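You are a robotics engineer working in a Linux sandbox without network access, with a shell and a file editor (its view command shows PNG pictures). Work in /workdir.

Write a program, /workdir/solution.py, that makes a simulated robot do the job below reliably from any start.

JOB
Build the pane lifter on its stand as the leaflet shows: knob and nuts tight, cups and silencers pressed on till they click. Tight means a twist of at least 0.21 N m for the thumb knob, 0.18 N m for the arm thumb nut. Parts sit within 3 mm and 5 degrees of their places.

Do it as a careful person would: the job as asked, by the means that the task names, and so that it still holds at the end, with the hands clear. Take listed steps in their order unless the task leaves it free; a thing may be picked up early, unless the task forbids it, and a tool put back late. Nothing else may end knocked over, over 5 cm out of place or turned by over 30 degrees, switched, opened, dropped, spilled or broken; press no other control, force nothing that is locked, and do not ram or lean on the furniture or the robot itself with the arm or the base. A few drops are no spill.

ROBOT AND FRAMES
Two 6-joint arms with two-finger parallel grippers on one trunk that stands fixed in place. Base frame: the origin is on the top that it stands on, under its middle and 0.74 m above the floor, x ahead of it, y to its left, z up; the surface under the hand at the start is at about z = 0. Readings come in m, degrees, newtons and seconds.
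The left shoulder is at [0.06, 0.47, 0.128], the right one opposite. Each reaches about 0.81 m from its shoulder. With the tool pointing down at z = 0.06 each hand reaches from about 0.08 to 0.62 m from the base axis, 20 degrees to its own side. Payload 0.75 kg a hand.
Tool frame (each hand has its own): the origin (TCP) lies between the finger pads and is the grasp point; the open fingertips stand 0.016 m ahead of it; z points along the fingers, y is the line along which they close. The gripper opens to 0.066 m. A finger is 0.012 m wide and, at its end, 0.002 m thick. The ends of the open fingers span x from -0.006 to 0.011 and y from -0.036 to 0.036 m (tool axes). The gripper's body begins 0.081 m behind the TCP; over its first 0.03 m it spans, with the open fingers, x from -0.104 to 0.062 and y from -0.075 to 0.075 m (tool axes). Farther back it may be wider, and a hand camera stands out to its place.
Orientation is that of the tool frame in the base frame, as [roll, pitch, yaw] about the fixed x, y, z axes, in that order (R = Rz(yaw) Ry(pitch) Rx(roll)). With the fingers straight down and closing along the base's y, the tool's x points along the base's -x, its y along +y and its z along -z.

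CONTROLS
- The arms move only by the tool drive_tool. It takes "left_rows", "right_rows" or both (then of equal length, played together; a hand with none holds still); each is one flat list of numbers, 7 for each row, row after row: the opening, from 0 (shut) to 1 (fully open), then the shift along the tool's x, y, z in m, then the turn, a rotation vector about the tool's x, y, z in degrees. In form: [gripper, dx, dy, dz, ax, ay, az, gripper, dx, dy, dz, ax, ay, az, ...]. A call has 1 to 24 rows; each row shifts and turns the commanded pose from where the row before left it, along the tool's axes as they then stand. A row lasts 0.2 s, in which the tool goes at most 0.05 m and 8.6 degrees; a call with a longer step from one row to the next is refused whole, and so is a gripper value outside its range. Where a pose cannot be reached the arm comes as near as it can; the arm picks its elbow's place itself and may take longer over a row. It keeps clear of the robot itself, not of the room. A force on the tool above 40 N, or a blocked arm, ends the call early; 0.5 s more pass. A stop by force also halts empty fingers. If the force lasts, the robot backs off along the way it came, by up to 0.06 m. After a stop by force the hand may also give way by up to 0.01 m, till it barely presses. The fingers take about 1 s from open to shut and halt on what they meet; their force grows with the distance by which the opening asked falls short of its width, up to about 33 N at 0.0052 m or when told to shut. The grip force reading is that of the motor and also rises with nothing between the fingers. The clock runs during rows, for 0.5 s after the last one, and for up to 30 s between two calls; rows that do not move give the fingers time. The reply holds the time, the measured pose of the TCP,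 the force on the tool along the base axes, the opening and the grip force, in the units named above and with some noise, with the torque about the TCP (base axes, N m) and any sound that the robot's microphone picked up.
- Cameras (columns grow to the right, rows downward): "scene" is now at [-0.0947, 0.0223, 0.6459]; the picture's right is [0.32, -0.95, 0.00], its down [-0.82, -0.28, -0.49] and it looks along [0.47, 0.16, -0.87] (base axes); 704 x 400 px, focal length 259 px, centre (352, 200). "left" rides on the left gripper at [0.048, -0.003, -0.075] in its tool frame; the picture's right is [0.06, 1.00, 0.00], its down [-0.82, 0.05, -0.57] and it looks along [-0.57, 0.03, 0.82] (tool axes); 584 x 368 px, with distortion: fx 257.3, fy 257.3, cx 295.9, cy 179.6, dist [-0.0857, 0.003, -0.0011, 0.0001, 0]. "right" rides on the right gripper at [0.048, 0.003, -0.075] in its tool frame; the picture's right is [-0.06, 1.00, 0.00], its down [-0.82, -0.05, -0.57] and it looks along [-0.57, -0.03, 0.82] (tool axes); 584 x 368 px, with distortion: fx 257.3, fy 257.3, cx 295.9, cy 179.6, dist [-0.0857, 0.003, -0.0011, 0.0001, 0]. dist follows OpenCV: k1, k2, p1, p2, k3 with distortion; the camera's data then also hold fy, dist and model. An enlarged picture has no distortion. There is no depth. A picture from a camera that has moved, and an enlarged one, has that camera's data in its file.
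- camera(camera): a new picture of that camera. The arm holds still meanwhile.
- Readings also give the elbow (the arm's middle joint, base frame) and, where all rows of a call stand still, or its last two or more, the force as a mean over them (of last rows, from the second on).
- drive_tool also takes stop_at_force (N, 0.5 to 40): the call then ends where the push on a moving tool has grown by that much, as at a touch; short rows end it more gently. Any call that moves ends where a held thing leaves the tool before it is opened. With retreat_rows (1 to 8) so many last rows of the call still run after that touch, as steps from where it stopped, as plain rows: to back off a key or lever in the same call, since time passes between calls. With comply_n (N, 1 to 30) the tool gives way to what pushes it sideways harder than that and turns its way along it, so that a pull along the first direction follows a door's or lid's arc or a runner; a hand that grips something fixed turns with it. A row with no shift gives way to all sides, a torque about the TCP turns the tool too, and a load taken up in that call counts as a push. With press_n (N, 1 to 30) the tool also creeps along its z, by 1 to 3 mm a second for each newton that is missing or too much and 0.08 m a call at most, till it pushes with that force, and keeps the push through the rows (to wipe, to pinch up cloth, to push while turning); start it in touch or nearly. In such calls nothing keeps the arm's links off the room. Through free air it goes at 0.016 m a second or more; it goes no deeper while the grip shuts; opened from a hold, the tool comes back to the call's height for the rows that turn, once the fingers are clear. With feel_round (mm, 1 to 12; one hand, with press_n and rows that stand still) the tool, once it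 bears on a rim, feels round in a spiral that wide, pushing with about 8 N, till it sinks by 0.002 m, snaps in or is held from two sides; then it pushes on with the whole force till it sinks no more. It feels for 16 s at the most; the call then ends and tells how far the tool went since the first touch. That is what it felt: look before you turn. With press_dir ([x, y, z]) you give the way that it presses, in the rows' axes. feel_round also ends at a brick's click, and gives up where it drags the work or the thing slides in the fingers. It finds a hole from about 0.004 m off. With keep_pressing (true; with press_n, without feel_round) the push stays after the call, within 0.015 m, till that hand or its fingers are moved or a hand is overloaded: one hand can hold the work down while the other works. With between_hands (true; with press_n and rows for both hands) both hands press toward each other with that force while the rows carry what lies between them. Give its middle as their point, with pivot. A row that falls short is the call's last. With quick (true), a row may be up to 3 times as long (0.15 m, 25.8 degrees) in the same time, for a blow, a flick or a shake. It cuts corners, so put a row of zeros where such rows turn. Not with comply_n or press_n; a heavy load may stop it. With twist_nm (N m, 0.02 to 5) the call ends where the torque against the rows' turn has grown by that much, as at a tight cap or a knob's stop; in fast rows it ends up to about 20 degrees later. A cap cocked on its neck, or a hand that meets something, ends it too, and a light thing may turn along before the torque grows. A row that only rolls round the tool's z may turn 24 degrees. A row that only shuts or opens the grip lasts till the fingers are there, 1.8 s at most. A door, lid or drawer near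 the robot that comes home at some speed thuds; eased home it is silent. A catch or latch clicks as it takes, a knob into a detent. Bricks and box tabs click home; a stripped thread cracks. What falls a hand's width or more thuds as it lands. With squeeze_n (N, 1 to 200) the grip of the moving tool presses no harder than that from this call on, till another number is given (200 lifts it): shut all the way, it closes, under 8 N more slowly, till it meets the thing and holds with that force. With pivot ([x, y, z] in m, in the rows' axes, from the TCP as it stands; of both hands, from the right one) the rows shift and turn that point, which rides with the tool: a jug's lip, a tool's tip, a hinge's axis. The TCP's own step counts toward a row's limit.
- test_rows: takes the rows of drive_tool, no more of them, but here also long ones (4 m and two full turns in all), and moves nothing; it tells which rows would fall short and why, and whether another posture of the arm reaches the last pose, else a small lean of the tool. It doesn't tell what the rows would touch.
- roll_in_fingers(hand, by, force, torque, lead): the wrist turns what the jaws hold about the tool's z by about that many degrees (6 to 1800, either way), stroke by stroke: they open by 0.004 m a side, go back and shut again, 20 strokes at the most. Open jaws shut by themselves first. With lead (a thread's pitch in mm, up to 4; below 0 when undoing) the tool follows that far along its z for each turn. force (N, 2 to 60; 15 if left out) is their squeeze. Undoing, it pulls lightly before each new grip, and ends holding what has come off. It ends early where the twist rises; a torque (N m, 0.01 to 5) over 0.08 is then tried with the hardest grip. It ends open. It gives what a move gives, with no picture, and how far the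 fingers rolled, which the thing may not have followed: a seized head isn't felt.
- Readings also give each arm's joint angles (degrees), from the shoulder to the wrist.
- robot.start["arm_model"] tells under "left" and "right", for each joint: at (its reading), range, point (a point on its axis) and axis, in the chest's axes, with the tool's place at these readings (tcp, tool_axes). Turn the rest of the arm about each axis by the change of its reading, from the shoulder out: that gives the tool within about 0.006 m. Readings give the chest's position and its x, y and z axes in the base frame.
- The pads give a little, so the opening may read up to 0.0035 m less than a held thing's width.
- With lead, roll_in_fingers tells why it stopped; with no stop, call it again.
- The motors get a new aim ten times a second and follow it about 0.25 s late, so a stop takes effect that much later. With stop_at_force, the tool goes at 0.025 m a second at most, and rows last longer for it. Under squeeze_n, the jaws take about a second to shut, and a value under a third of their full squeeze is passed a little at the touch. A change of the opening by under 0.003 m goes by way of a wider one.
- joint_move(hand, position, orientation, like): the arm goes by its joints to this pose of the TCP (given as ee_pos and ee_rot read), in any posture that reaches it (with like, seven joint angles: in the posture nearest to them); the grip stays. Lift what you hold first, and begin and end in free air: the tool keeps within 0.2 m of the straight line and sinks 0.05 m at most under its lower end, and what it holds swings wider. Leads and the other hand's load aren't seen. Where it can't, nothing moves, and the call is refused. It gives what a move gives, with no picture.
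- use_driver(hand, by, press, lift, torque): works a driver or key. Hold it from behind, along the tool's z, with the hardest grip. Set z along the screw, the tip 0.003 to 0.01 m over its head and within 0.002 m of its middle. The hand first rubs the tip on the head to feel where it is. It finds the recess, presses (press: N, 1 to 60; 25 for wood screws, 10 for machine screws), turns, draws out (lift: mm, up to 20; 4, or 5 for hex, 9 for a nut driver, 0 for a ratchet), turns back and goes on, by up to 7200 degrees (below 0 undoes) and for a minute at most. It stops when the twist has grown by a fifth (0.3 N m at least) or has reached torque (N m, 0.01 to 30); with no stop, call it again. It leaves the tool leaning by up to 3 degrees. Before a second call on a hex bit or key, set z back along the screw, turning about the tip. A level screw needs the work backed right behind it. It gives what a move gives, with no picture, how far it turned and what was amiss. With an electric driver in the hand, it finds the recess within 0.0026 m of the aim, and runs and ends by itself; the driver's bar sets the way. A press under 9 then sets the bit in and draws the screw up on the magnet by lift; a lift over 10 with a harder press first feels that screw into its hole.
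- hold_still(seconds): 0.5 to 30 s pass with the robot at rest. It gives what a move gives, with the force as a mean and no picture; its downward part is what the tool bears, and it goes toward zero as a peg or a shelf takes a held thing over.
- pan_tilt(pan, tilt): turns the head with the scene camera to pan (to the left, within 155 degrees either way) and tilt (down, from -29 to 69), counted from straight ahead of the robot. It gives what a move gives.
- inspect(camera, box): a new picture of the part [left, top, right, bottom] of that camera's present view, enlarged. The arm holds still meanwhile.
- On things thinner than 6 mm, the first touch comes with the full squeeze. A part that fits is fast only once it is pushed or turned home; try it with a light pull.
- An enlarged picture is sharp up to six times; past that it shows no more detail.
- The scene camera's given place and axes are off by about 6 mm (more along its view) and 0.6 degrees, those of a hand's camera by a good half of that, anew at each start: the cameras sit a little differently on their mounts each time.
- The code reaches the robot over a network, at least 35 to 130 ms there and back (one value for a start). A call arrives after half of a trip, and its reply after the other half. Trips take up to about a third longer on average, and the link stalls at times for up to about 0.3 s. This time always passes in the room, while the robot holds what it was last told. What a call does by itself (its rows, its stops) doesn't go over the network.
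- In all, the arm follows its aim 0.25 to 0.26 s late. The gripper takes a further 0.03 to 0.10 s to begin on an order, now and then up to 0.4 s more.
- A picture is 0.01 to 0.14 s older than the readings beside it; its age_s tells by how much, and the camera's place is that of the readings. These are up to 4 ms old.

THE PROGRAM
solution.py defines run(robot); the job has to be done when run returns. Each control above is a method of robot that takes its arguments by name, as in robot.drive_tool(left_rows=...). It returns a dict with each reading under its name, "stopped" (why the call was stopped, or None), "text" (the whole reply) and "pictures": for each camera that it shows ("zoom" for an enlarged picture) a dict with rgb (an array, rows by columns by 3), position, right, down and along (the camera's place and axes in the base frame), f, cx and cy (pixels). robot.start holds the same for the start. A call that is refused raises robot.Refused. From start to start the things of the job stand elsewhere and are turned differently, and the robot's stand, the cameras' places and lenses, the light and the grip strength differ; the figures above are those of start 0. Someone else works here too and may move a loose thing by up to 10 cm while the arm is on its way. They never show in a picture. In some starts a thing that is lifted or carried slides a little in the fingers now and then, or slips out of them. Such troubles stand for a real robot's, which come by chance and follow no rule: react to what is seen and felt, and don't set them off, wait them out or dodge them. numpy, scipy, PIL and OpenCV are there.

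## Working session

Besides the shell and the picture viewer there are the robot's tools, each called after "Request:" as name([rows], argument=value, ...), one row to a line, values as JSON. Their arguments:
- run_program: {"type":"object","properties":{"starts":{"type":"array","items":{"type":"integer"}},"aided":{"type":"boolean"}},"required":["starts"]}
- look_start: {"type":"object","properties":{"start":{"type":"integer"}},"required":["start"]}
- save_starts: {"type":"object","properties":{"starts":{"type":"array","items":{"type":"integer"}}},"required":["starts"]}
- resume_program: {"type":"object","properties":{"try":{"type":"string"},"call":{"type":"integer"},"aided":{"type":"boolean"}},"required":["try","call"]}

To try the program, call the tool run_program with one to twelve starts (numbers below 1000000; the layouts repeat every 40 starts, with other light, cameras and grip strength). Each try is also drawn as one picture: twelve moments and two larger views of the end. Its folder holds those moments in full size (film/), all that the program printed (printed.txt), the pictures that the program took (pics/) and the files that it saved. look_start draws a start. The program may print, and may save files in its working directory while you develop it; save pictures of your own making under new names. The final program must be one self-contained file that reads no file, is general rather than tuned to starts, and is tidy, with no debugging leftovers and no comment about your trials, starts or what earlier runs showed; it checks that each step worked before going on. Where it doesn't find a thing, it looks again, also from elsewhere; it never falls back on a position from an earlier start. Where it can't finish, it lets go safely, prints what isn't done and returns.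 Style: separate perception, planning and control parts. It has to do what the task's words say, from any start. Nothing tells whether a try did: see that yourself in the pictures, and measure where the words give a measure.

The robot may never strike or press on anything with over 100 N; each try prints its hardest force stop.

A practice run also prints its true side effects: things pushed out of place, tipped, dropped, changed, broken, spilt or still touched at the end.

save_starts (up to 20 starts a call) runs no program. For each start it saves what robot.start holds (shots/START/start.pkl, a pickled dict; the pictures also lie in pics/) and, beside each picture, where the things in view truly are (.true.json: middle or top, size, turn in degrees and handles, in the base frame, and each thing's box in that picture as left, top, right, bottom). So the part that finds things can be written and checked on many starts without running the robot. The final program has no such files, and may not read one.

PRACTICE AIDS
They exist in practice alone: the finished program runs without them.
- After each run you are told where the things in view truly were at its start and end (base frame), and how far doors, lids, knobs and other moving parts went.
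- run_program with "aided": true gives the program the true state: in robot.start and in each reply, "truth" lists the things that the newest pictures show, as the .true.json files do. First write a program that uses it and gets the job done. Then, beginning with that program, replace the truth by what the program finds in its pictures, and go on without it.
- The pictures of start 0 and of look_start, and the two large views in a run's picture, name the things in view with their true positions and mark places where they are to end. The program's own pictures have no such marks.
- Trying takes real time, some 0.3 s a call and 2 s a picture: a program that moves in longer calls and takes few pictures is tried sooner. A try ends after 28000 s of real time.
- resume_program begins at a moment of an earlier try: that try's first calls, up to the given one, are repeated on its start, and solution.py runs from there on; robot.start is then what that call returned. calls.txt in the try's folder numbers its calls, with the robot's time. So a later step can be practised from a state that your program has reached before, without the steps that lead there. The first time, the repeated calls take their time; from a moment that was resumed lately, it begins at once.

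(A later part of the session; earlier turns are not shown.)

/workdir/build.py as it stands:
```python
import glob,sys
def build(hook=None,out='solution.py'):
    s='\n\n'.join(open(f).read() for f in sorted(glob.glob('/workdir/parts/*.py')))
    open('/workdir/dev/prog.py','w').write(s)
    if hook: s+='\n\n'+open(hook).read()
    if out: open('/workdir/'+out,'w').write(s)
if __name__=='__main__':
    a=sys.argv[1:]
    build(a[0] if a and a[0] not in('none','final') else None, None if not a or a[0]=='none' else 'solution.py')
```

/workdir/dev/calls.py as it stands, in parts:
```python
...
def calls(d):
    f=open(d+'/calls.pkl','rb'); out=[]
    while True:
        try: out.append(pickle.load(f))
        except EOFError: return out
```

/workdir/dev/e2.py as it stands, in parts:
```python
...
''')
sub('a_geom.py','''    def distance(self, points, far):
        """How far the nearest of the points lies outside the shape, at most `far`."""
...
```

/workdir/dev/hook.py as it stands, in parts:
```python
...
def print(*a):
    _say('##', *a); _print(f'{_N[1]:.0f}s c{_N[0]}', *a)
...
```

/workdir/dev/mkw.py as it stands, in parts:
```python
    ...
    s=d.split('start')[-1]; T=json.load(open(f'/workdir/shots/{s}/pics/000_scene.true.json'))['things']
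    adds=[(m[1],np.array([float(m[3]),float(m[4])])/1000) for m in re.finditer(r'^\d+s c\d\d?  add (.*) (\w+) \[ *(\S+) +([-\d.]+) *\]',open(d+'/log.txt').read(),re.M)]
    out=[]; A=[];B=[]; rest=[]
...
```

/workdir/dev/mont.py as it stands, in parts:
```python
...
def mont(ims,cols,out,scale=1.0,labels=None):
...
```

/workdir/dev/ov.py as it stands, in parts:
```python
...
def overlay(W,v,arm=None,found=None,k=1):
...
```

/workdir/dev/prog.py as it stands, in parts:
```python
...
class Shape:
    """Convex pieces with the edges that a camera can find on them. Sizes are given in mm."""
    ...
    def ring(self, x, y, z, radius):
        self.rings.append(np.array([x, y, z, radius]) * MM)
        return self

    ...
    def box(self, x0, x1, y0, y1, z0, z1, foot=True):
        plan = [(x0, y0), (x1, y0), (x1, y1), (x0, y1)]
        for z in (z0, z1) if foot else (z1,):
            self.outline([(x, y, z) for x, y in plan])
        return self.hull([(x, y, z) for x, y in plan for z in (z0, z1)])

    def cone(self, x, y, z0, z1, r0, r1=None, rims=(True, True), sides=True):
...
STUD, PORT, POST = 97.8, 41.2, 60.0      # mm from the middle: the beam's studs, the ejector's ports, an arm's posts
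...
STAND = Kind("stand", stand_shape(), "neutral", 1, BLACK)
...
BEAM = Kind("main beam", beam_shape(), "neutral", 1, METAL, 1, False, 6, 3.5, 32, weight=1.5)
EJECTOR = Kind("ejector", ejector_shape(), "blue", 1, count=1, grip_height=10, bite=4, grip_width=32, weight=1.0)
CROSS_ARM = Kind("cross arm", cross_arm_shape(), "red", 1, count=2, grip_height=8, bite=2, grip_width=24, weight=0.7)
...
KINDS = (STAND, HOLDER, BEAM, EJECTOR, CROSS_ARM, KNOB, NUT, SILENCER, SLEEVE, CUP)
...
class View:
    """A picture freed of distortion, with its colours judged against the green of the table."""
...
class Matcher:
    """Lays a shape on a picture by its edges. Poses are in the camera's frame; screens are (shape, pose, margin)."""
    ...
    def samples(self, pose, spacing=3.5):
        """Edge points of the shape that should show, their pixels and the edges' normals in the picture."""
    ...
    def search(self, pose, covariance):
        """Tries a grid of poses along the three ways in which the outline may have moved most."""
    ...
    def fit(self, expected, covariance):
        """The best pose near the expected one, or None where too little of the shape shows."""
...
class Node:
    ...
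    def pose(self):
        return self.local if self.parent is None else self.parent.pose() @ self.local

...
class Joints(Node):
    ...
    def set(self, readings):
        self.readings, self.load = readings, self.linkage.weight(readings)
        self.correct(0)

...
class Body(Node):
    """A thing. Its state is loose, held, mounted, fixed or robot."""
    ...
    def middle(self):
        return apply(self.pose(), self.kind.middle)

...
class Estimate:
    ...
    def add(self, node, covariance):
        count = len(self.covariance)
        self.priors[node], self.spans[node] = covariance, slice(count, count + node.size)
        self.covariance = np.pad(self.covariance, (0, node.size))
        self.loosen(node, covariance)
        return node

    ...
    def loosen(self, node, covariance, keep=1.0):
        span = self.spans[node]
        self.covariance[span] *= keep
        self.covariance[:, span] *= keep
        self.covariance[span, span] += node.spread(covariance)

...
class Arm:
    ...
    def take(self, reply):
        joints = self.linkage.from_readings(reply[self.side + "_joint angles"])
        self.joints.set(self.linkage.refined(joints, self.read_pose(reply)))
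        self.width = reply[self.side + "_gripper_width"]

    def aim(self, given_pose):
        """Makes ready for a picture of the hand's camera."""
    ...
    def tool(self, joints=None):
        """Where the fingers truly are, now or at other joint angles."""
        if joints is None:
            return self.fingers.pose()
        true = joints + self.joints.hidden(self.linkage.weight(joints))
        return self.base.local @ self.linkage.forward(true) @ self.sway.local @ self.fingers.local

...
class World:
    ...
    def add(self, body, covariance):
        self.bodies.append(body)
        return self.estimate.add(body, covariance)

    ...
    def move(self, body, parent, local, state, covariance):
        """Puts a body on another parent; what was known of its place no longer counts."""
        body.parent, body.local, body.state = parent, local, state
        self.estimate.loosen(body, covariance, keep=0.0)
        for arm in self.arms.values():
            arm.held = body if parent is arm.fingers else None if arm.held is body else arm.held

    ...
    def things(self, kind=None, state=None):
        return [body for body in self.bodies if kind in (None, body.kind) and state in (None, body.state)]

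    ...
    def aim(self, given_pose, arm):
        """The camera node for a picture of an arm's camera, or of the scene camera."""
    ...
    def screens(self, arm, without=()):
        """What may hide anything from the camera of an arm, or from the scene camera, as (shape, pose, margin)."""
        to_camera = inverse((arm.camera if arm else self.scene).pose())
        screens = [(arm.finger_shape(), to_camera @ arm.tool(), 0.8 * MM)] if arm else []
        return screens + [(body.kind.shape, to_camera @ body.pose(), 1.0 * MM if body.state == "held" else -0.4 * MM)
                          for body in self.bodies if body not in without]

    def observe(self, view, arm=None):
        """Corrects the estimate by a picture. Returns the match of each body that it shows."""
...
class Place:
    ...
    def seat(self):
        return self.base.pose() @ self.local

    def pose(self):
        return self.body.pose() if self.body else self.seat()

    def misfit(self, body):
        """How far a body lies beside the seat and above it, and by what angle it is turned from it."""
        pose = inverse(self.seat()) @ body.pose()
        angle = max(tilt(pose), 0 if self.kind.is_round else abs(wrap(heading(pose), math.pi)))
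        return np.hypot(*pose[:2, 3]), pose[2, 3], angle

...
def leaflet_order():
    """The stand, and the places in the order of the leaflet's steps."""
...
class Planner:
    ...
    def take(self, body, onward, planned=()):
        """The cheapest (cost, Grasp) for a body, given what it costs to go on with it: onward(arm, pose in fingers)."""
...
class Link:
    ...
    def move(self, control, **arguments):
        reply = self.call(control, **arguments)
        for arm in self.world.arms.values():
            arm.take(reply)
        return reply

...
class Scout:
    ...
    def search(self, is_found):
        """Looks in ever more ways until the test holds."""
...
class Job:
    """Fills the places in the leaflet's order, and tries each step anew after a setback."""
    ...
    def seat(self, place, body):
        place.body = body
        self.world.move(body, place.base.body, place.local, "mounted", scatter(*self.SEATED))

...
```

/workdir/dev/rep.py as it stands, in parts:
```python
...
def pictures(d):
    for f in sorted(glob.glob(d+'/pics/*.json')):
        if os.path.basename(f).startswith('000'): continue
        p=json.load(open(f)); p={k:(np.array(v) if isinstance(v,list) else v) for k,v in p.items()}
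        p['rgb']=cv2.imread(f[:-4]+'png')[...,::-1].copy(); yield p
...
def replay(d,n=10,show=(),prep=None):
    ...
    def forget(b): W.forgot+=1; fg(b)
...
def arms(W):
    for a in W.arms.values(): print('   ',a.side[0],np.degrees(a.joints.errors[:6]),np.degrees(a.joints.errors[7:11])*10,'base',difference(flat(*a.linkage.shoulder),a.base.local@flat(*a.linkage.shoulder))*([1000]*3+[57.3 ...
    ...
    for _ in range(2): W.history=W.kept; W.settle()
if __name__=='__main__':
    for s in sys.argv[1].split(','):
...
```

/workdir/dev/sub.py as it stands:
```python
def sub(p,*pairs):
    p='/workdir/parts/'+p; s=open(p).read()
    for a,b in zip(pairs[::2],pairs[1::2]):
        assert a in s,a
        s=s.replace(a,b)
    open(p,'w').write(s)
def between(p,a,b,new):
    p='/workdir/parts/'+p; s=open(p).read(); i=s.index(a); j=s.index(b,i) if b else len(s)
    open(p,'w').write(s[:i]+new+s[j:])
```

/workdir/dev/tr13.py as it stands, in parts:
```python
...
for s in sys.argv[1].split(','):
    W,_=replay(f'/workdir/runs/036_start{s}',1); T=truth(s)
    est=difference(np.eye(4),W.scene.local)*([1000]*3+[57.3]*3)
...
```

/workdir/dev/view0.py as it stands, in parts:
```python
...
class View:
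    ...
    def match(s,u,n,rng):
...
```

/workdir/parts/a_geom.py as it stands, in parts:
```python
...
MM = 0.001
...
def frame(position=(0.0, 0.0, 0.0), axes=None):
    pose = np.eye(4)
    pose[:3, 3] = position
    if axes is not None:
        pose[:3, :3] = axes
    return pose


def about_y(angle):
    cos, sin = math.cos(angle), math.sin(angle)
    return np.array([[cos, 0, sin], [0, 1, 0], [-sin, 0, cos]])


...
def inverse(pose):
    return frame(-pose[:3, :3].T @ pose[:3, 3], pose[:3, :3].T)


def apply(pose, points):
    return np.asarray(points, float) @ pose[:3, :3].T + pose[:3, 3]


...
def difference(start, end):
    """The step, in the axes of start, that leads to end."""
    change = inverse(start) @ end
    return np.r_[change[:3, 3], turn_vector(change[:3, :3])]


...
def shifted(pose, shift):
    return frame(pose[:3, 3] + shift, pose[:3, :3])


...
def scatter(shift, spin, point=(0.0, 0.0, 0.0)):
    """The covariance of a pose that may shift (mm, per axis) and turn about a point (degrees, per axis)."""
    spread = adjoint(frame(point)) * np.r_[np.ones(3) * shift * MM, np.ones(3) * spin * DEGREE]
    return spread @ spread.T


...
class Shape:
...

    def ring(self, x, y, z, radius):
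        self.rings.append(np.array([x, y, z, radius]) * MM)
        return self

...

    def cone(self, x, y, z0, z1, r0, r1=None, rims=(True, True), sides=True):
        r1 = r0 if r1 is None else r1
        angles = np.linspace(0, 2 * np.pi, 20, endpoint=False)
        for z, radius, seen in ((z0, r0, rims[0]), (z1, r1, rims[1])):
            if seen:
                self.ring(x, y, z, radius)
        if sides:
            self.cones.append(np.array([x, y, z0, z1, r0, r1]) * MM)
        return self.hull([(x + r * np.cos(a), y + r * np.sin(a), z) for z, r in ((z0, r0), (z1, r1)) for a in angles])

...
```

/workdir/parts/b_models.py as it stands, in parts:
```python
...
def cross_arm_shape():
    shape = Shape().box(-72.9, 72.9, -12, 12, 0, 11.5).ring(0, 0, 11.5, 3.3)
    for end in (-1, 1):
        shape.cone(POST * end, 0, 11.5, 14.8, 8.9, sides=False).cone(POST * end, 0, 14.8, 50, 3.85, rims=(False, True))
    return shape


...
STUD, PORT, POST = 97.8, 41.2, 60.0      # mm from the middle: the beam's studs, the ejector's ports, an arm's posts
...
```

View /tmp/m.png

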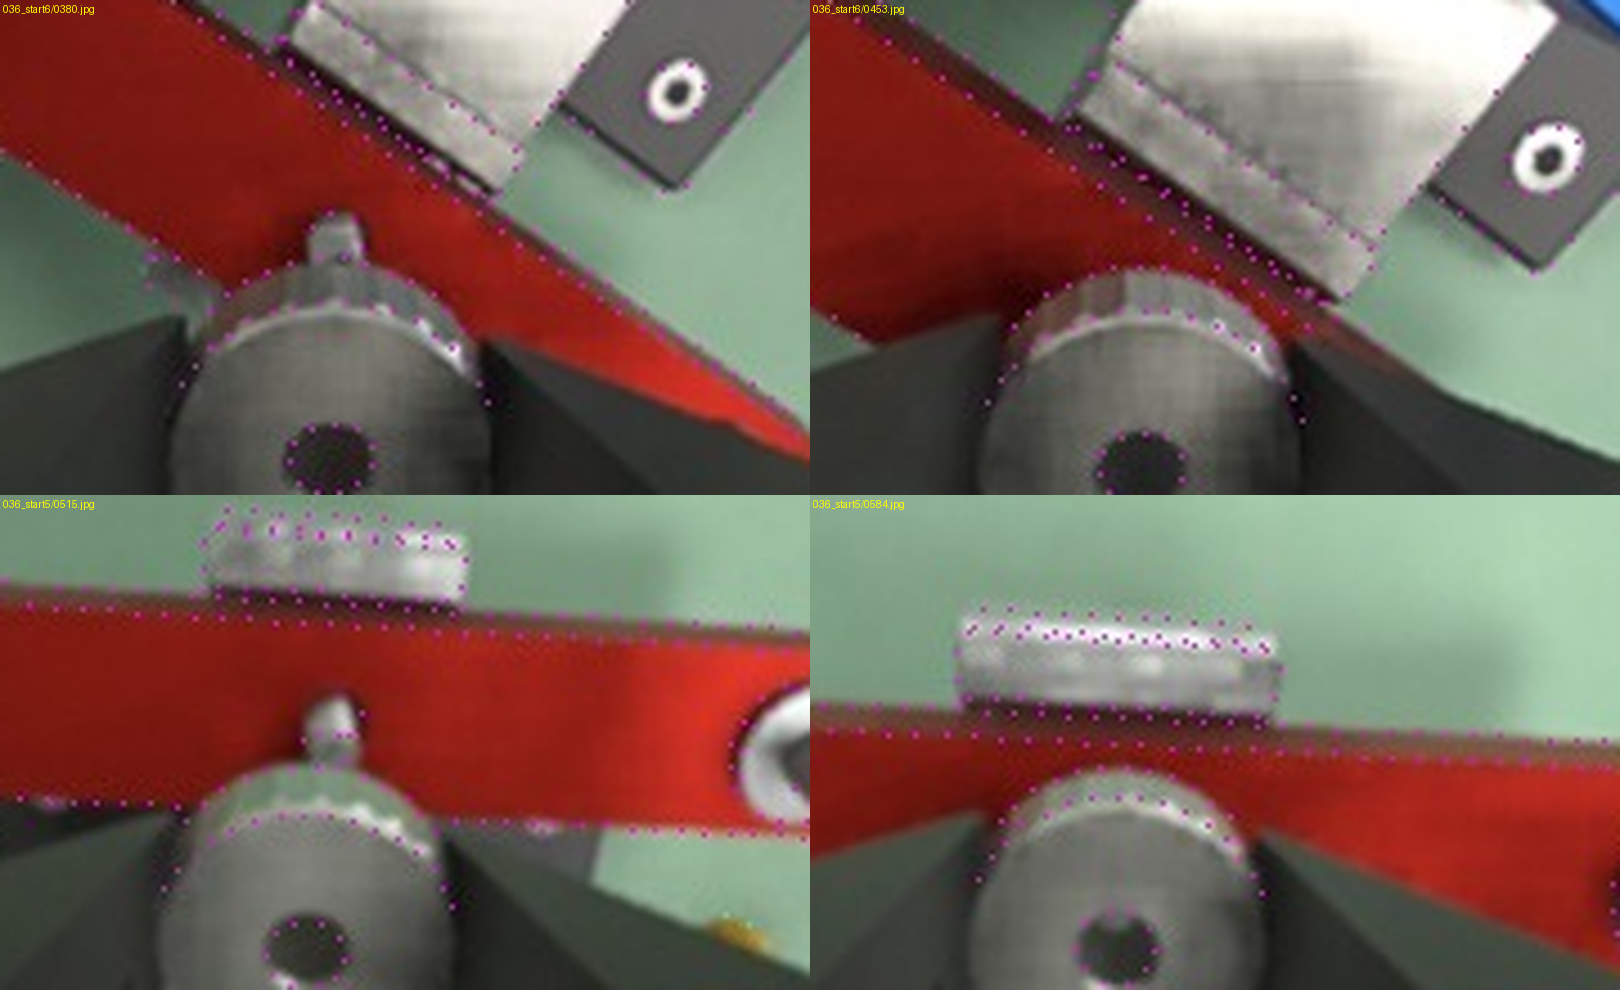

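```bash
cd /workdir/dev; cat calls.py; cat > ent.py <<'E'
"""emulates the estimate through the mounts of a full run"""
from rep import *
def picmap(d):
    C=calls(d); fs=[f for f in sorted(glob.glob(d+'/pics/*.json'),key=lambda f:int(os.path.basename(f).split('_')[0])) if not os.path.basename(f).startswith('000')]
    cs=[c[0] for c in C if c[1] in('camera','inspect')]; return C,dict(zip(cs,fs))
def load(f):
    p=json.load(open(f)); p={k:(np.array(v) if isinstance(v,list) else v) for k,v in p.items()}
    p['rgb']=cv2.imread(f[:-4]+'png')[...,::-1].copy(); return View(p)
def emulate(d,report,upto=99):
    W,_=replay(d); C,F=picmap(d); stand,places=leaflet_order(); stand.body=W.things(STAND)[0]; P={p.name:p for p in places}
    ev={}
    for l in open(d+'/log.txt'):
        m=re.match(r'\d+s c(\d+) (.*)',l)
        if m: ev.setdefault(int(m[1]),[]).append(m[2])
    place=None; n=0; started=False; entered=0; seated=False
    for i,name,a,r in C[1:]:
        if name in('camera','inspect'):
            arm=W.arms.get(a['camera'])
            if started and arm and (place or not any('*' in e for e in ev.get(i,[]))):
                v=load(F[i])
                if arm.held:
                    W.estimate.loosen(arm.held,scatter(*Job.CARRIED,arm.held.kind.grip_point)/(1 if first or entered else 9)); first=False
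                    report(W,arm,place,v,i,entered,lambda:W.observe(v,arm))
                else: W.observe(v,arm)
        else:
            for arm in W.arms.values(): arm.take(r)
            if place and body.state=='held' and body.parent and hand.width>body.kind.width+.005:
                place.body=body; W.move(body,place.base.body,place.local,'mounted',scatter(*Job.SEATED)); place=None
        for k,e in enumerate(ev.get(i,[])):
            m=re.match(r'PICK (.*) (upright|lying|edge|inverted) \w+ \[(.*?)\]',e)
            if m:
                started=True; c=np.array(m[3].split(),float)/1000; kind=[k for k in KINDS if k.name==m[1]][0]
                for b in W.things(kind,'loose'):
                    if np.linalg.norm(b.middle()-c)<.03: W.forget(b)
            m=re.match(r'MOUNT (.*) (left|right) \[',e)
            if m and place is None:
                n+=1
                if n>upto: return W
                place=P[m[1]]; hand=W.arms[m[2]]; first=True; entered=0
                if place.body: W.forget(place.body); place.body=None
                for o in W.things(state='mounted'): W.estimate.loosen(o,scatter(*Job.NUDGED))
                e2=next(x for j in range(i+1,i+30) for x in ev.get(j,[]) if ' held [' in x); h=re.search(r'held \[(.*?)\] (\S+)',e2)
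                A=about_y(math.pi+np.radians(float(h[2]))); L=frame(np.array(h[1].split(),float)/1000*(1,0,1)-A@place.kind.grip_point,A)
                body=W.add(Body(place.kind,None,L,'loose'),scatter(1,1)); W.move(body,hand.fingers,L,'held',scatter(*Job.GRIPPED,place.kind.grip_point))
            if e.startswith(' entered'): entered+=1
            if e.startswith(' lower') or e.startswith(' reach'): pass
    return W
def vec(arm,place): return (arm.tool()[:3,:3].T@((arm.held.pose()-place.seat())[:3,3]*(1,1,0)))[:2]*1000
if __name__=='__main__':
    def report(W,arm,place,v,i,entered,observe):
        W.aim(v.given_pose,arm); a=vec(arm,place); h=place.misfit(arm.held)[1]*1000
        if entered: W.estimate.loosen(arm.sway,scatter(2,.5))
        f=observe()
        print(i,arm.side[0],place.name,'IN' if entered else '',a,'h%.1f'%h,'->',vec(arm,place),'h%.1f'%(place.misfit(arm.held)[1]*1000),'sway',difference(np.eye(4),arm.sway.local)*([1000]*3+[57.3]*3))
    emulate(f'/workdir/runs/036_start{sys.argv[1]}',report,int(sys.argv[2]))
E
OMP_NUM_THREADS=1 python3 ent.py 6 9
```

```text
import pickle,re,json,glob,numpy as np
def calls(d):
    f=open(d+'/calls.pkl','rb'); out=[]
    while True:
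        try: out.append(pickle.load(f))
        except EOFError: return out
100 l main beam  [-1.5 -1.9] h74.2 -> [-1.5 -2.1] h73.8 sway [-0.  -0.1  0.3  0.   0.  -0. ]
105 l main beam  [-0.5 -1.9] h49.2 -> [-0.5 -2.3] h49.2 sway [ 0.  -0.3  0.2  0.1  0.  -0. ]
119 l main beam  [-1.  -1.9] h48.8 -> [-1.  -1.9] h48.8 sway [ 0.  -0.3  0.2  0.   0.  -0. ]
135 l main beam IN [-0.4 -0.6] h19.1 -> [-0.5 -1. ] h19.1 sway [-0.1 -0.7  0.2 -0.2 -0.  -0.1]
145 l main beam IN [ 0.2 -0.9] h0.6 -> [ 0.4 -0.9] h0.7 sway [-0.  -0.5  0.2 -0.1 -0.  -0.1]
163 l ejector  [0.1 0.4] h64.7 -> [0.4 0.7] h64.9 sway [ 0.1  0.2 -0.1 -0.   0.   0. ]
166 l ejector  [-1.  -1.6] h36.5 -> [-1.3 -1.5] h36.2 sway [ 0.1  0.3 -0.2 -0.   0.  -0. ]
179 l ejector  [ 0.1 -1.6] h37.0 -> [-0.1 -1.5] h36.9 sway [ 0.1  0.3 -0.1  0.   0.  -0. ]
192 l ejector IN [ 0.1 -0.3] h8.7 -> [ 0.2 -0.6] h8.8 sway [ 0.3 -0.1 -0.1  0.  -0.3 -0.1]
199 l ejector IN [ 0.  -0.4] h-0.2 -> [ 0.1 -0.5] h0.0 sway [ 0.4 -0.2 -0.3  0.  -0.5 -0.1]
216 l thumb knob  [ 1.4 -2.4] h40.4 -> [ 1.4 -2.2] h40.2 sway [-0.1  0.1  0.2  0.  -0.  -0. ]
219 l thumb knob  [-0.5 -1.4] h15.6 -> [-0.2 -1.6] h15.9 sway [ 0.   0.   0.1  0.  -0.   0. ]
228 l thumb knob IN [0.2 0.1] h7.2 -> [0.5 0.5] h7.5 sway [ 0.3  0.5  0.1  0.1 -0.1  0.1]
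296 l left cross arm  [-0.3  0.9] h52.9 -> [-1.2  1.3] h52.5 sway [-0.   0.1 -0.1  0.   0.   0.1]
299 l left cross arm  [0.  0.3] h26.3 -> [-0.4  0.2] h26.5 sway [-0.3 -0.  -0.4  0.1 -0.   0.1]
312 l left cross arm IN [-1.9  0.2] h5.7 -> [-2.1  0.5] h5.9 sway [-0.   0.3 -0.4  0.2 -0.2  0. ]
319 l left cross arm IN [-2.5  0.1] h0.4 -> [-2.3  0. ] h0.2 sway [ 0.2  0.2 -0.1  0.2 -0.3  0. ]
335 l right cross arm  [ 3.7 -2.6] h52.7 -> [ 2.3 -2.5] h52.7 sway [-0.2 -0.1 -0.  -0.  -0.  -0. ]
340 l right cross arm  [0.8 0.5] h26.9 -> [0.1 0.2] h26.9 sway [-0.3 -0.2  0.  -0.  -0.1 -0. ]
354 l right cross arm IN [-0.7 -0.1] h6.9 -> [-1.2 -0.1] h7.7 sway [-0.3 -0.2  0.2  0.1 -0.1 -0. ]
361 l right cross arm IN [-1.1  0.3] h-0.9 -> [-1.6  0.1] h-0.9 sway [-0.5 -0.4  0.4  0.1 -0.1 -0. ]
380 l left thumb nut  [ 1.1 -0.9] h41.5 -> [ 1.6 -2. ] h41.7 sway [ 0.1 -0.2 -0.1 -0.   0.   0.1]
383 l left thumb nut  [ 0.2 -1.3] h15.2 -> [ 0.1 -1.5] h15.1 sway [ 0.  -0.2 -0.  -0.   0.   0.1]
395 l left thumb nut  [ 0.9 -2.6] h15.5 -> [ 0.6 -2.5] h15.9 sway [ 0.1 -0.1 -0.  -0.   0.   0.1]
407 l left thumb nut  [ 0.8 -3. ] h15.2 -> [ 1.2 -2.8] h15.7 sway [ 0.2  0.   0.  -0.   0.   0.1]
417 l left thumb nut  [-0.4 -2.7] h14.6 -> [-0.3 -2.7] h14.8 sway [ 0.3  0.1  0.1 -0.   0.   0.1]
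429 l left thumb nut  [ 1.5 -1. ] h14.9 -> [ 1.5 -1. ] h15.0 sway [ 0.2  0.1  0.1 -0.   0.   0.1]
441 l left thumb nut  [ 0.4 -0.9] h14.6 -> [ 0.2 -0.8] h14.7 sway [ 0.1  0.2  0.  -0.   0.   0.1]
453 l left thumb nut IN [1.2 0.3] h6.9 -> [2.1 0.2] h6.6 sway [ 0.3  0.   0.4 -0.  -0.   0.1]
520 l right thumb nut  [-2.2 -2.2] h44.1 -> [-1.8 -2.9] h44.4 sway [ 0.2  0.1 -0.  -0.   0.  -0. ]
523 l right thumb nut  [-0.8 -2.3] h16.3 -> [-0.7 -2.2] h16.0 sway [ 0.3  0.1 -0.  -0.1  0.  -0. ]
533 l right thumb nut IN [-0.1 -0.4] h5.4 -> [-0.3 -0.3] h5.3 sway [ 0.2  0.1 -0.2 -0.1  0.  -0.1]
594 l left silencer  [ 1.2 -1.8] h39.8 -> [ 1.3 -2.1] h39.5 sway [-0.  -0.2  0.3 -0.  -0.  -0. ]
597 l left silencer  [-0.3 -1.8] h13.4 -> [-0.2 -1.6] h14.2 sway [-0.1 -0.  -0.  -0.  -0.  -0. ]
607 l left silencer  [-0.3 -2.2] h12.7 -> [-0.2 -2.3] h12.9 sway [-0.1 -0.1  0.  -0.  -0.1 -0. ]
635 l right silencer  [ 1.1 -1. ] h42.2 -> [ 0.7 -0.8] h42.1 sway [-0.2  0.2 -0.1  0.   0.   0. ]
638 l right silencer  [ 1.9 -1.8] h13.2 -> [ 1.8 -1.9] h13.5 sway [-0.1  0.  -0.1  0.1  0.   0. ]
```

```bash
cd /workdir/dev; cat > ent2.py <<'E'
from ent import *
import collections
for s in sys.argv[1].split(','):
    D=collections.defaultdict(list); seen=set()
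    def report(W,arm,place,v,i,entered,observe):
        if entered: W.aim(v.given_pose,arm); W.estimate.loosen(arm.sway,scatter(2,.5))
        f=observe()
        if entered>=len(place.entries) and arm.held not in seen:
            seen.add(arm.held); x=vec(arm,place); D[place.kind.name[-3:]].append(f"{arm.side[0]}({x[0]:.1f},{x[1]:.1f},h{place.misfit(arm.held)[1]*1000:.1f})")
    emulate(f'/workdir/runs/{s}',report)
    print(s,*[k+' '+' '.join(v)+' |' for k,v in D.items()],flush=True)
E
export OMP_NUM_THREADS=1; time (python3 ent2.py 036_start2,036_start4,036_start7 > a.txt 2>&1 & python3 ent2.py 036_start5,036_start6 > b.txt 2>&1; wait); cat a.txt b.txt
```

```text
036_start2 eam l(1.0,0.5,h0.2) | tor l(-0.6,0.5,h-0.2) | nob l(1.1,0.2,h7.9) | arm l(-2.8,-0.0,h0.5) l(-2.1,0.8,h-0.2) | nut l(0.9,0.1,h5.8) l(0.9,-0.4,h7.4) | cer l(0.2,-0.7,h2.0) | eve l(-0.4,-0.1,h0.9) l(-0.2,-0.9,h0.6) r(-0.3,0.7,h-0.2) r(-0.6,0.6,h-1.4) |
036_start4 eam l(1.9,-0.6,h-0.1) | tor l(0.6,-0.6,h0.0) | nob r(-0.2,0.1,h7.0) | arm l(-2.6,0.1,h0.7) r(-1.7,-0.3,h-0.1) | nut l(1.7,-0.3,h4.6) r(0.7,-0.7,h5.7) | eve l(-0.3,-0.4,h0.8) r(0.5,-0.3,h0.2) r(1.5,0.4,h2.1) r(-0.4,0.5,h1.4) | cup r(-2.8,3.3,h0.0) |
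036_start7 eam l(1.9,-0.2,h-0.0) | tor l(-0.1,-0.2,h-0.4) | nob l(-4.2,-0.9,h7.2) | arm l(0.0,-0.4,h1.3) r(-0.9,0.2,h9.7) | nut l(0.4,-0.3,h6.0) r(0.5,-0.6,h5.7) | eve l(0.5,-0.0,h0.9) r(0.1,-0.6,h-0.0) r(0.5,0.0,h1.6) |
036_start5 eam l(0.3,-0.3,h0.2) | tor l(0.4,-0.4,h-1.2) | nob l(0.0,0.5,h6.9) | arm l(-3.4,0.0,h-1.0) l(-2.7,0.4,h-0.7) | nut l(1.8,0.1,h6.6) l(0.8,0.3,h6.7) | eve l(0.8,-0.3,h2.0) l(-0.2,-0.4,h-2.3) r(0.2,-0.1,h0.6) r(-0.8,-0.1,h-0.1) |
036_start6 eam l(0.4,-0.9,h0.7) | tor l(0.1,-0.5,h-0.0) | nob l(0.5,0.5,h7.4) | arm l(-2.2,0.0,h0.2) l(-1.8,0.0,h-0.9) | nut l(1.1,0.2,h6.1) l(-0.2,-0.1,h5.1) | eve l(-0.1,-0.2,h1.2) l(0.4,-0.7,h-2.0) l(-0.4,-0.8,h1.5) r(-1.2,0.3,h-2.0) |
real	1m41.386s
user	2m45.102s
sys	0m1.524s
```

```bash
cd /workdir/dev; cat > ent3.py <<'E'
from ent import *
d=f'/workdir/runs/{sys.argv[1]}'; want=[int(x) for x in sys.argv[3].split(',')]; ims=[]
def report(W,arm,place,v,i,entered,observe):
    f=observe()
    if i in want:
        ims.append(overlay(W,v,arm,f,3)[:750,350:1400]); print(i,vec(arm,place),apply(arm.held.local,arm.held.kind.grip_point)*1000,np.degrees(arm.held.local[0,2]))
emulate(d,report,int(sys.argv[2])); mont(ims,2,'/tmp/m.png',0.9)
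E
OMP_NUM_THREADS=1 python3 ent3.py 036_start6 4 296,299,312,319
```

```text
296 [-1.2  1.3] [ 0.   0.1 13.7] 0.06967270729895078
299 [-0.3  0.2] [-0.1  0.1 13.8] 0.012565099276133352
312 [-2.1  0.3] [-0.4  0.1 13.5] -0.43001316520997823
319 [-2.4 -0.1] [-0.5  0.1 13.4] -1.548425547057509
```

View /tmp/m.png

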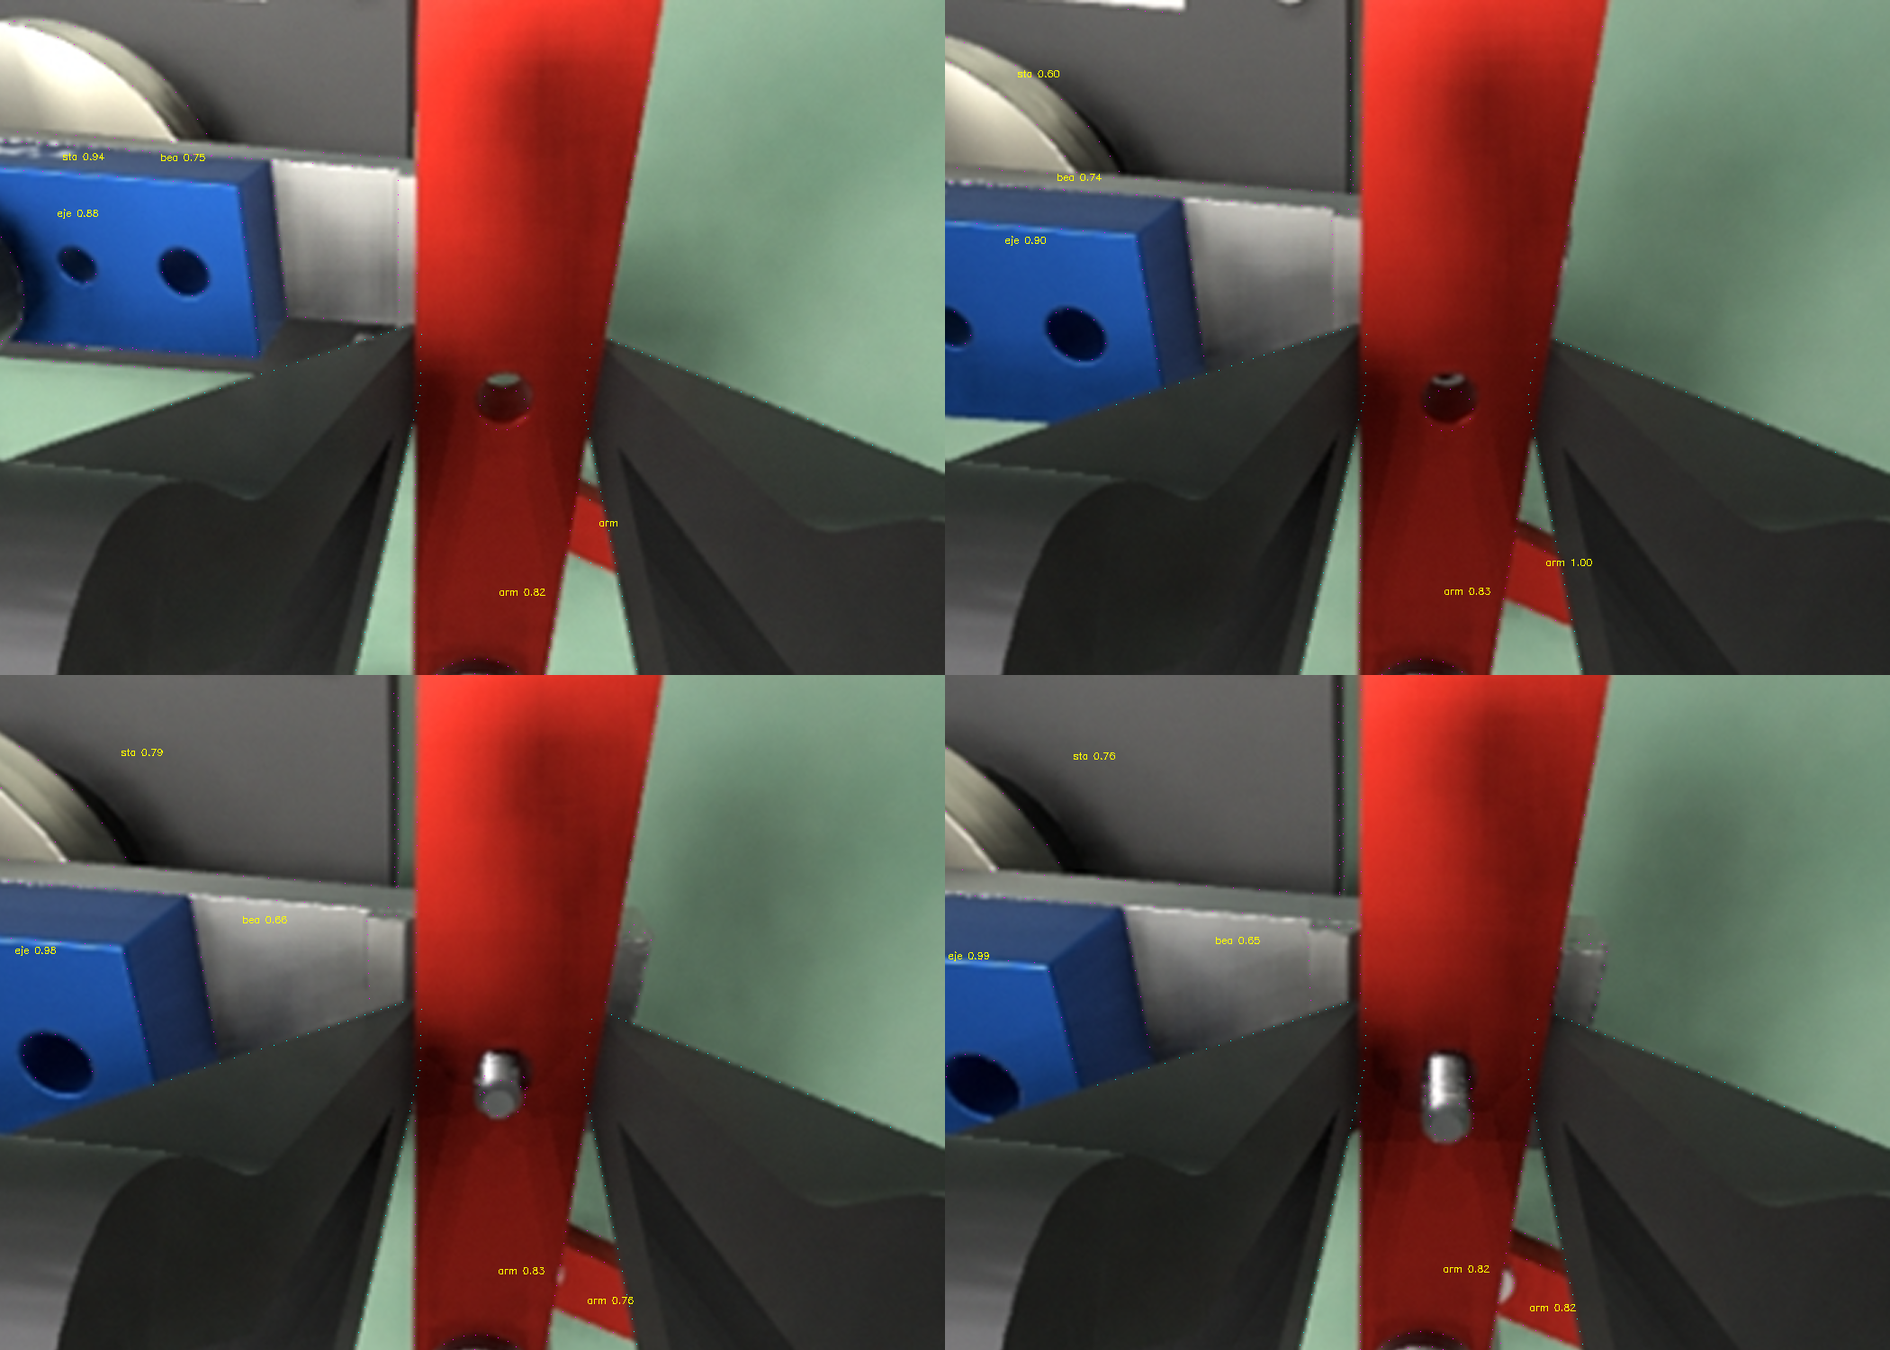

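```bash
cd /workdir/dev; cat > ent3.py <<'E'
from ent import *
d=f'/workdir/runs/{sys.argv[1]}'; want=[int(x) for x in sys.argv[3].split(',')]; ims=[]
def draw(W,v,arm,k,box,forced=None):
    x0,y0,x1,y1=box; im=cv2.resize(v.rgb[y0:y1,x0:x1],None,fx=k,fy=k,interpolation=cv2.INTER_CUBIC); im=(255*(im/255)**.6).astype(np.uint8); C=inverse(arm.camera.pose())
    for b in W.things(state='mounted')+[arm.held]:
        for T,col in [(b.pose(),(0,255,255) if b is arm.held else (255,255,0))]+([(forced,(0,0,255))] if b is arm.held and forced is not None else []):
            for x in Matcher(v,b.kind.shape,W.screens(arm,[b]) if b is arm.held else [s for s in W.screens(arm,[b,arm.held])]).samples(C@T,2.5)[1]:
                cv2.circle(im,tuple(((x+.5-(x0,y0))*k).astype(int).tolist()),1,col,-1)
    return im
def report(W,arm,place,v,i,entered,observe):
    f=observe()
    if i in want:
        T=shifted(arm.held.pose(),(place.seat()-arm.held.pose())[:3,3]*(1,1,0))
        ims.extend([draw(W,v,arm,7,(240,85,370,190),T),draw(W,v,arm,7,(230,235,360,340),T)]); print(i,vec(arm,place),apply(arm.held.local,arm.held.kind.grip_point)*1000,np.degrees(arm.held.local[0,2]))
emulate(d,report,int(sys.argv[2])); mont(ims,2,'/tmp/m.png',1)
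E
OMP_NUM_THREADS=1 python3 ent3.py 036_start6 4 319
```

```text
319 [-2.4 -0.1] [-0.5  0.1 13.4] -1.548425547057509
```

View /tmp/m.png

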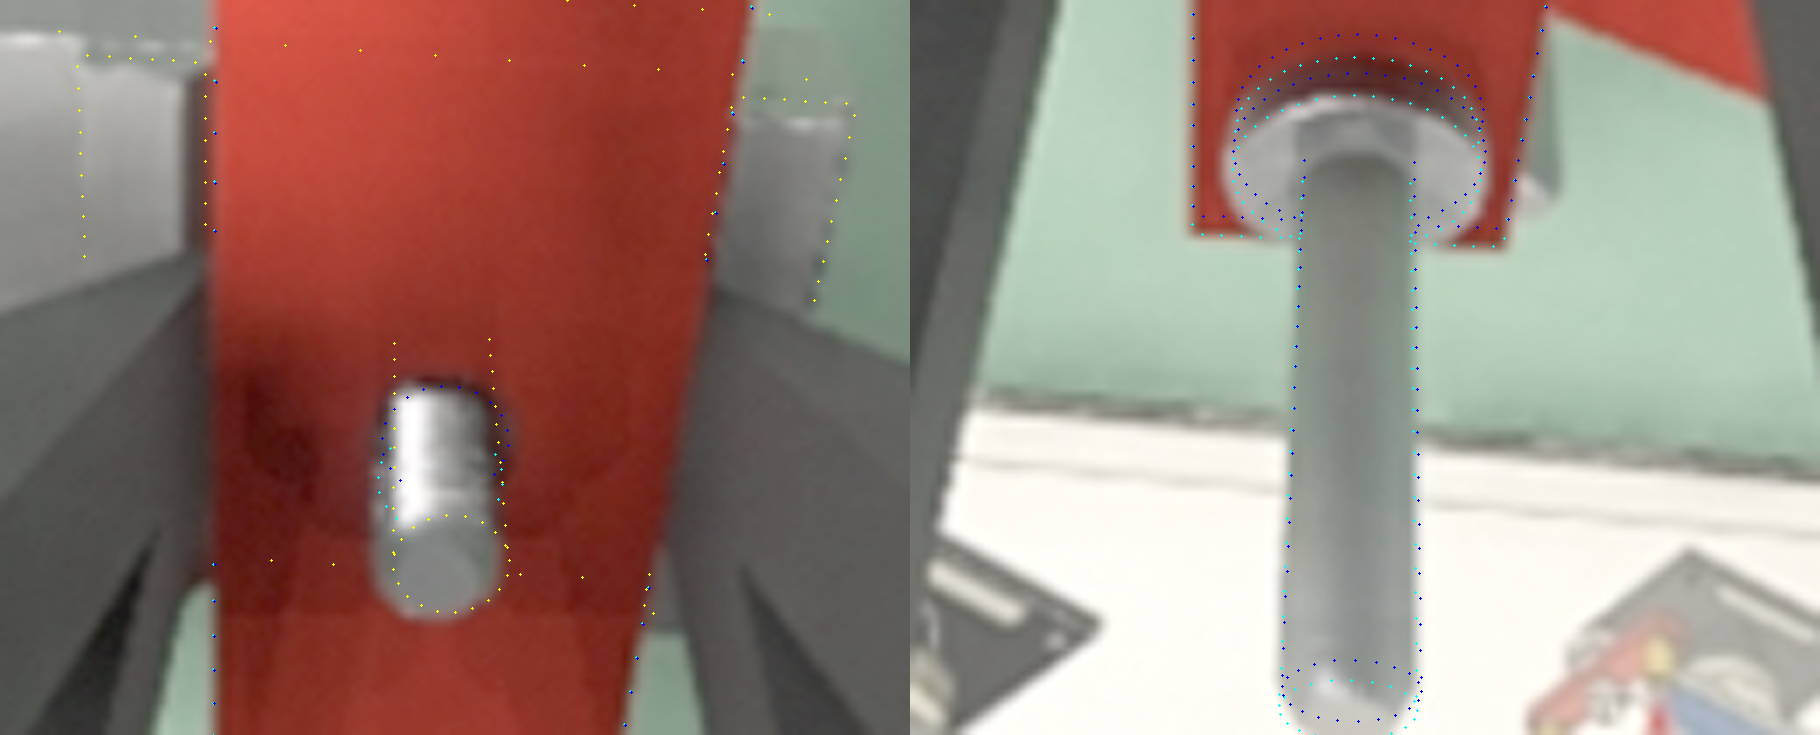

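```bash
cd /workdir/dev; cat > ent4.py <<'E'
from ent import *
import prog,collections
def arm_shape(w,z,top):
    shape = Shape().box(-72.9, 72.9, -12, 12, 0, top)
    for _ in range(w): shape.ring(0, 0, z, 3.3)
    for end in (-1, 1):
        shape.cone(POST * end, 0, 11.5, 14.8, 8.9, sides=False).cone(POST * end, 0, 14.8, 50, 3.85, rims=(False, True))
    return shape
def thick(shape,test,w): shape.rings+=[r for r in shape.rings if test(r*1000)]*(w-1)
V=sys.argv[1]
if 'a' in V: CROSS_ARM.shape=arm_shape(5,12,11.5)
if 'b' in V: CROSS_ARM.shape=arm_shape(5,12,11)
if 'c' in V: thick(BEAM.shape,lambda r:abs(r[0])<30,3); thick(EJECTOR.shape,lambda r:abs(r[0])<30,3)
if 'd' in V: thick(BEAM.shape,lambda r:abs(r[0])>90,4); BEAM.shape.cones*=3
D=collections.defaultdict(list)
for s in (2,4,5,6,7):
    seen=set()
    def report(W,arm,place,v,i,entered,observe):
        if entered: W.aim(v.given_pose,arm); W.estimate.loosen(arm.sway,scatter(2,.5))
        f=observe()
        if entered>=len(place.entries) and arm.held not in seen:
            seen.add(arm.held); x=vec(arm,place); D[place.kind.name[-3:]].append([*x,place.misfit(arm.held)[1]*1000])
    emulate(f'/workdir/runs/036_start{s}',report,7)
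print(V,*[f"{k} {np.median(v,0)} sd {np.std(v,0)[:2]} |" for k,v in D.items()],flush=True)
E
export OMP_NUM_THREADS=1; time (python3 ent4.py ac > a.txt 2>&1 & python3 ent4.py bd > b.txt 2>&1; wait); cat a.txt b.txt
```

```text
ac eam [ 1.2 -0.4  0.2] sd [0.4 0.3] | tor [ 0.2 -0.4 -0. ] sd [0.4 0.4] | nob [0.4 0.2 7.5] sd [0.4 0.2] | arm [ 0.5 -0.   0.9] sd [0.6 0.3] | nut [ 0.8 -0.3  5.9] sd [0.5 0.3] |
bd eam [ 0.4 -0.3 -0.1] sd [0.6 0.4] | tor [ 0.5 -0.4 -0.4] sd [0.5 0.5] | nob [0.3 0.2 7. ] sd [0.4 0.2] | arm [ 0.8 -0.1  1.5] sd [0.6 0.2] | nut [ 0.9 -0.2  5.9] sd [0.6 0.3] |
real	2m23.188s
user	4m35.858s
sys	0m2.089s
```

```bash
cd /workdir/dev; python3 - <<'E'
s=open('ent4.py').read()
s=s.replace("        if entered: W.aim(v.given_pose,arm); W.estimate.loosen(arm.sway,scatter(2,.5))\n        f=observe()\n","        if entered: W.aim(v.given_pose,arm); W.estimate.loosen(arm.sway,scatter(2,.5))\n        if entered and arm.held not in pre: pre.add(arm.held); D[place.kind.name[-3:]+'0'].append([*vec(arm,place),0])\n        f=observe()\n").replace("seen=set()","seen=set(); pre=set()")
s=s.replace("if 'b' in V: CROSS_ARM.shape=arm_shape(5,12,11)","if 'b' in V: CROSS_ARM.shape=arm_shape(3,11.5,11.5)")
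open('ent4.py','w').write(s)
E
export OMP_NUM_THREADS=1; time (python3 ent4.py acd > a.txt 2>&1 & python3 ent4.py bd > b.txt 2>&1; wait); cat a.txt b.txt
```

```text
acd eam0 [-0.2 -0.5  0. ] sd [0.6 0.4] | eam [ 1.2 -0.3  0.2] sd [0.6 0.4] | tor0 [ 0.2 -0.4  0. ] sd [0.6 0.3] | tor [ 0.7 -0.4 -0.3] sd [0.6 0.5] | nob0 [0.2 0.1 0. ] sd [0.3 0.1] | nob [0.2 0.3 7. ] sd [0.4 0.2] | arm0 [0.6 0.  0. ] sd [0.8 0.3] | arm [ 0.5 -0.1  1.1] sd [0.5 0.2] | nut0 [ 0.4 -0.2  0. ] sd [0.8 0.4] | nut [ 0.9 -0.3  5.9] sd [0.6 0.3] |
bd eam0 [-0.3 -0.5  0. ] sd [0.5 0.3] | eam [ 0.3 -0.3  0.2] sd [0.5 0.3] | tor0 [ 0.1 -0.4  0. ] sd [0.6 0.2] | tor [ 0.4 -0.4 -0.5] sd [0.5 0.4] | nob0 [0.2 0.1 0. ] sd [0.4 0.2] | nob [0.1 0.1 7.3] sd [1.9 0.5] | arm0 [-0.4  0.1  0. ] sd [0.7 0.3] | arm [0.3 0.  0.9] sd [0.7 0.2] | nut0 [ 0.4 -0.2  0. ] sd [0.8 0.4] | nut [ 1.  -0.2  6. ] sd [0.6 0.3] |
real	2m25.773s
user	4m31.180s
sys	0m2.187s
```

```bash
cd /workdir/dev; cat > e3.py <<'E'
from sub import *
sub('a_geom.py','''    def ring(self, x, y, z, radius):
        self.rings.append(np.array([x, y, z, radius]) * MM)
''','''    def ring(self, x, y, z, radius, weight=1):
        self.rings += [np.array([x, y, z, radius]) * MM] * weight
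''','''    def cone(self, x, y, z0, z1, r0, r1=None, rims=(True, True), sides=True):
''','''    def cone(self, x, y, z0, z1, r0, r1=None, rims=(1, 1), sides=1):
        """A round piece. The edges of its two rims and of its sides count so many times in a fit."""
''','''        for z, radius, seen in ((z0, r0, rims[0]), (z1, r1, rims[1])):
            if seen:
                self.ring(x, y, z, radius)
        if sides:
            self.cones.append(np.array([x, y, z0, z1, r0, r1]) * MM)
''','''        self.ring(x, y, z0, r0, rims[0]).ring(x, y, z1, r1, rims[1])
        self.cones += [np.array([x, y, z0, z1, r0, r1]) * MM] * sides
''')
import re
p='/workdir/parts/b_models.py'; s=open(p).read()
s=re.sub(r'rims=\((\w+), (\w+)\)',lambda m:'rims=(%d, %d)'%(m[1]=='True',m[2]=='True'),s).replace('sides=False','sides=0')
s=s.replace('cone(STUD * end, 0, 11.7, 36, 2.7, rims=(0, 1))','cone(STUD * end, 0, 11.7, 36, 2.7, rims=(0, 4), sides=3)').replace('.ring(0, 0, 11.5, 3.3)','.ring(0, 0, 11.5, 3.3, weight=3)')
open(p,'w').write(s)
E
python3 e3.py; cd ..; python3 build.py none; cd dev; sed -n '/MOUNT thumb knob/,/regrip/p' ../runs/036_start7/log.txt | cut -c1-150;  sed -i 's/ims.extend(.*; print/ims.append(draw(W,v,arm,6,(230,60,380,210))); print/' ent3.py
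```

```text
251s c185 MOUNT thumb knob left [359.5  34.7  84.3]
256s c187  look l kno*0.79 bea^0.81 sta0.79 eje^0.96 arm0.74 held [ 1.3 -0.  13. ] -0.7 rx-0.1 w29.5
260s c191  reach 0.6/1.3 0.4/-1.9 0.3/-1.9
260s c192  look l kno*0.75 bea^0.80 sta0.77 eje^0.92 arm0.76 held [ 1.3 -0.  12.8] 1.6 rx-0.4 w29.5
261s c193  reach 0.3/-0.3
264s c197  lower 14.0 -> 6.0: 0.4/-1.2 0.4/0.3 0.9/1.7 1.6/0.6 aside 1.8 h 6.6 ang 0.3 v [-1.5  0.9] F [5.2, -7.4, 10.5]
264s c197  entered thumb knob aside 1.8 h 6.6 ang 0.3 v [-1.5  0.9] st 0.949
264s c198  look l kno*0.77 bea^0.73 eje^0.79 sta0.69 arm0.77 held [ 1.4  0.  12.8] 1.1 rx-0.4 w29.5
277s c203  reach 0.3/1.1
279s c205  regrip w30.4 [ 1.7 -1.1 15.2]
```

```bash
cd /workdir/dev; OMP_NUM_THREADS=1 python3 ent3.py 036_start7 3 192,198
```

```text
192 [ 2. -1.] [ 1.4  0.  12.6] -3.0181819820869817
198 [0.3 0.1] [ 1.5  0.  12.7] -1.271588060148789
```

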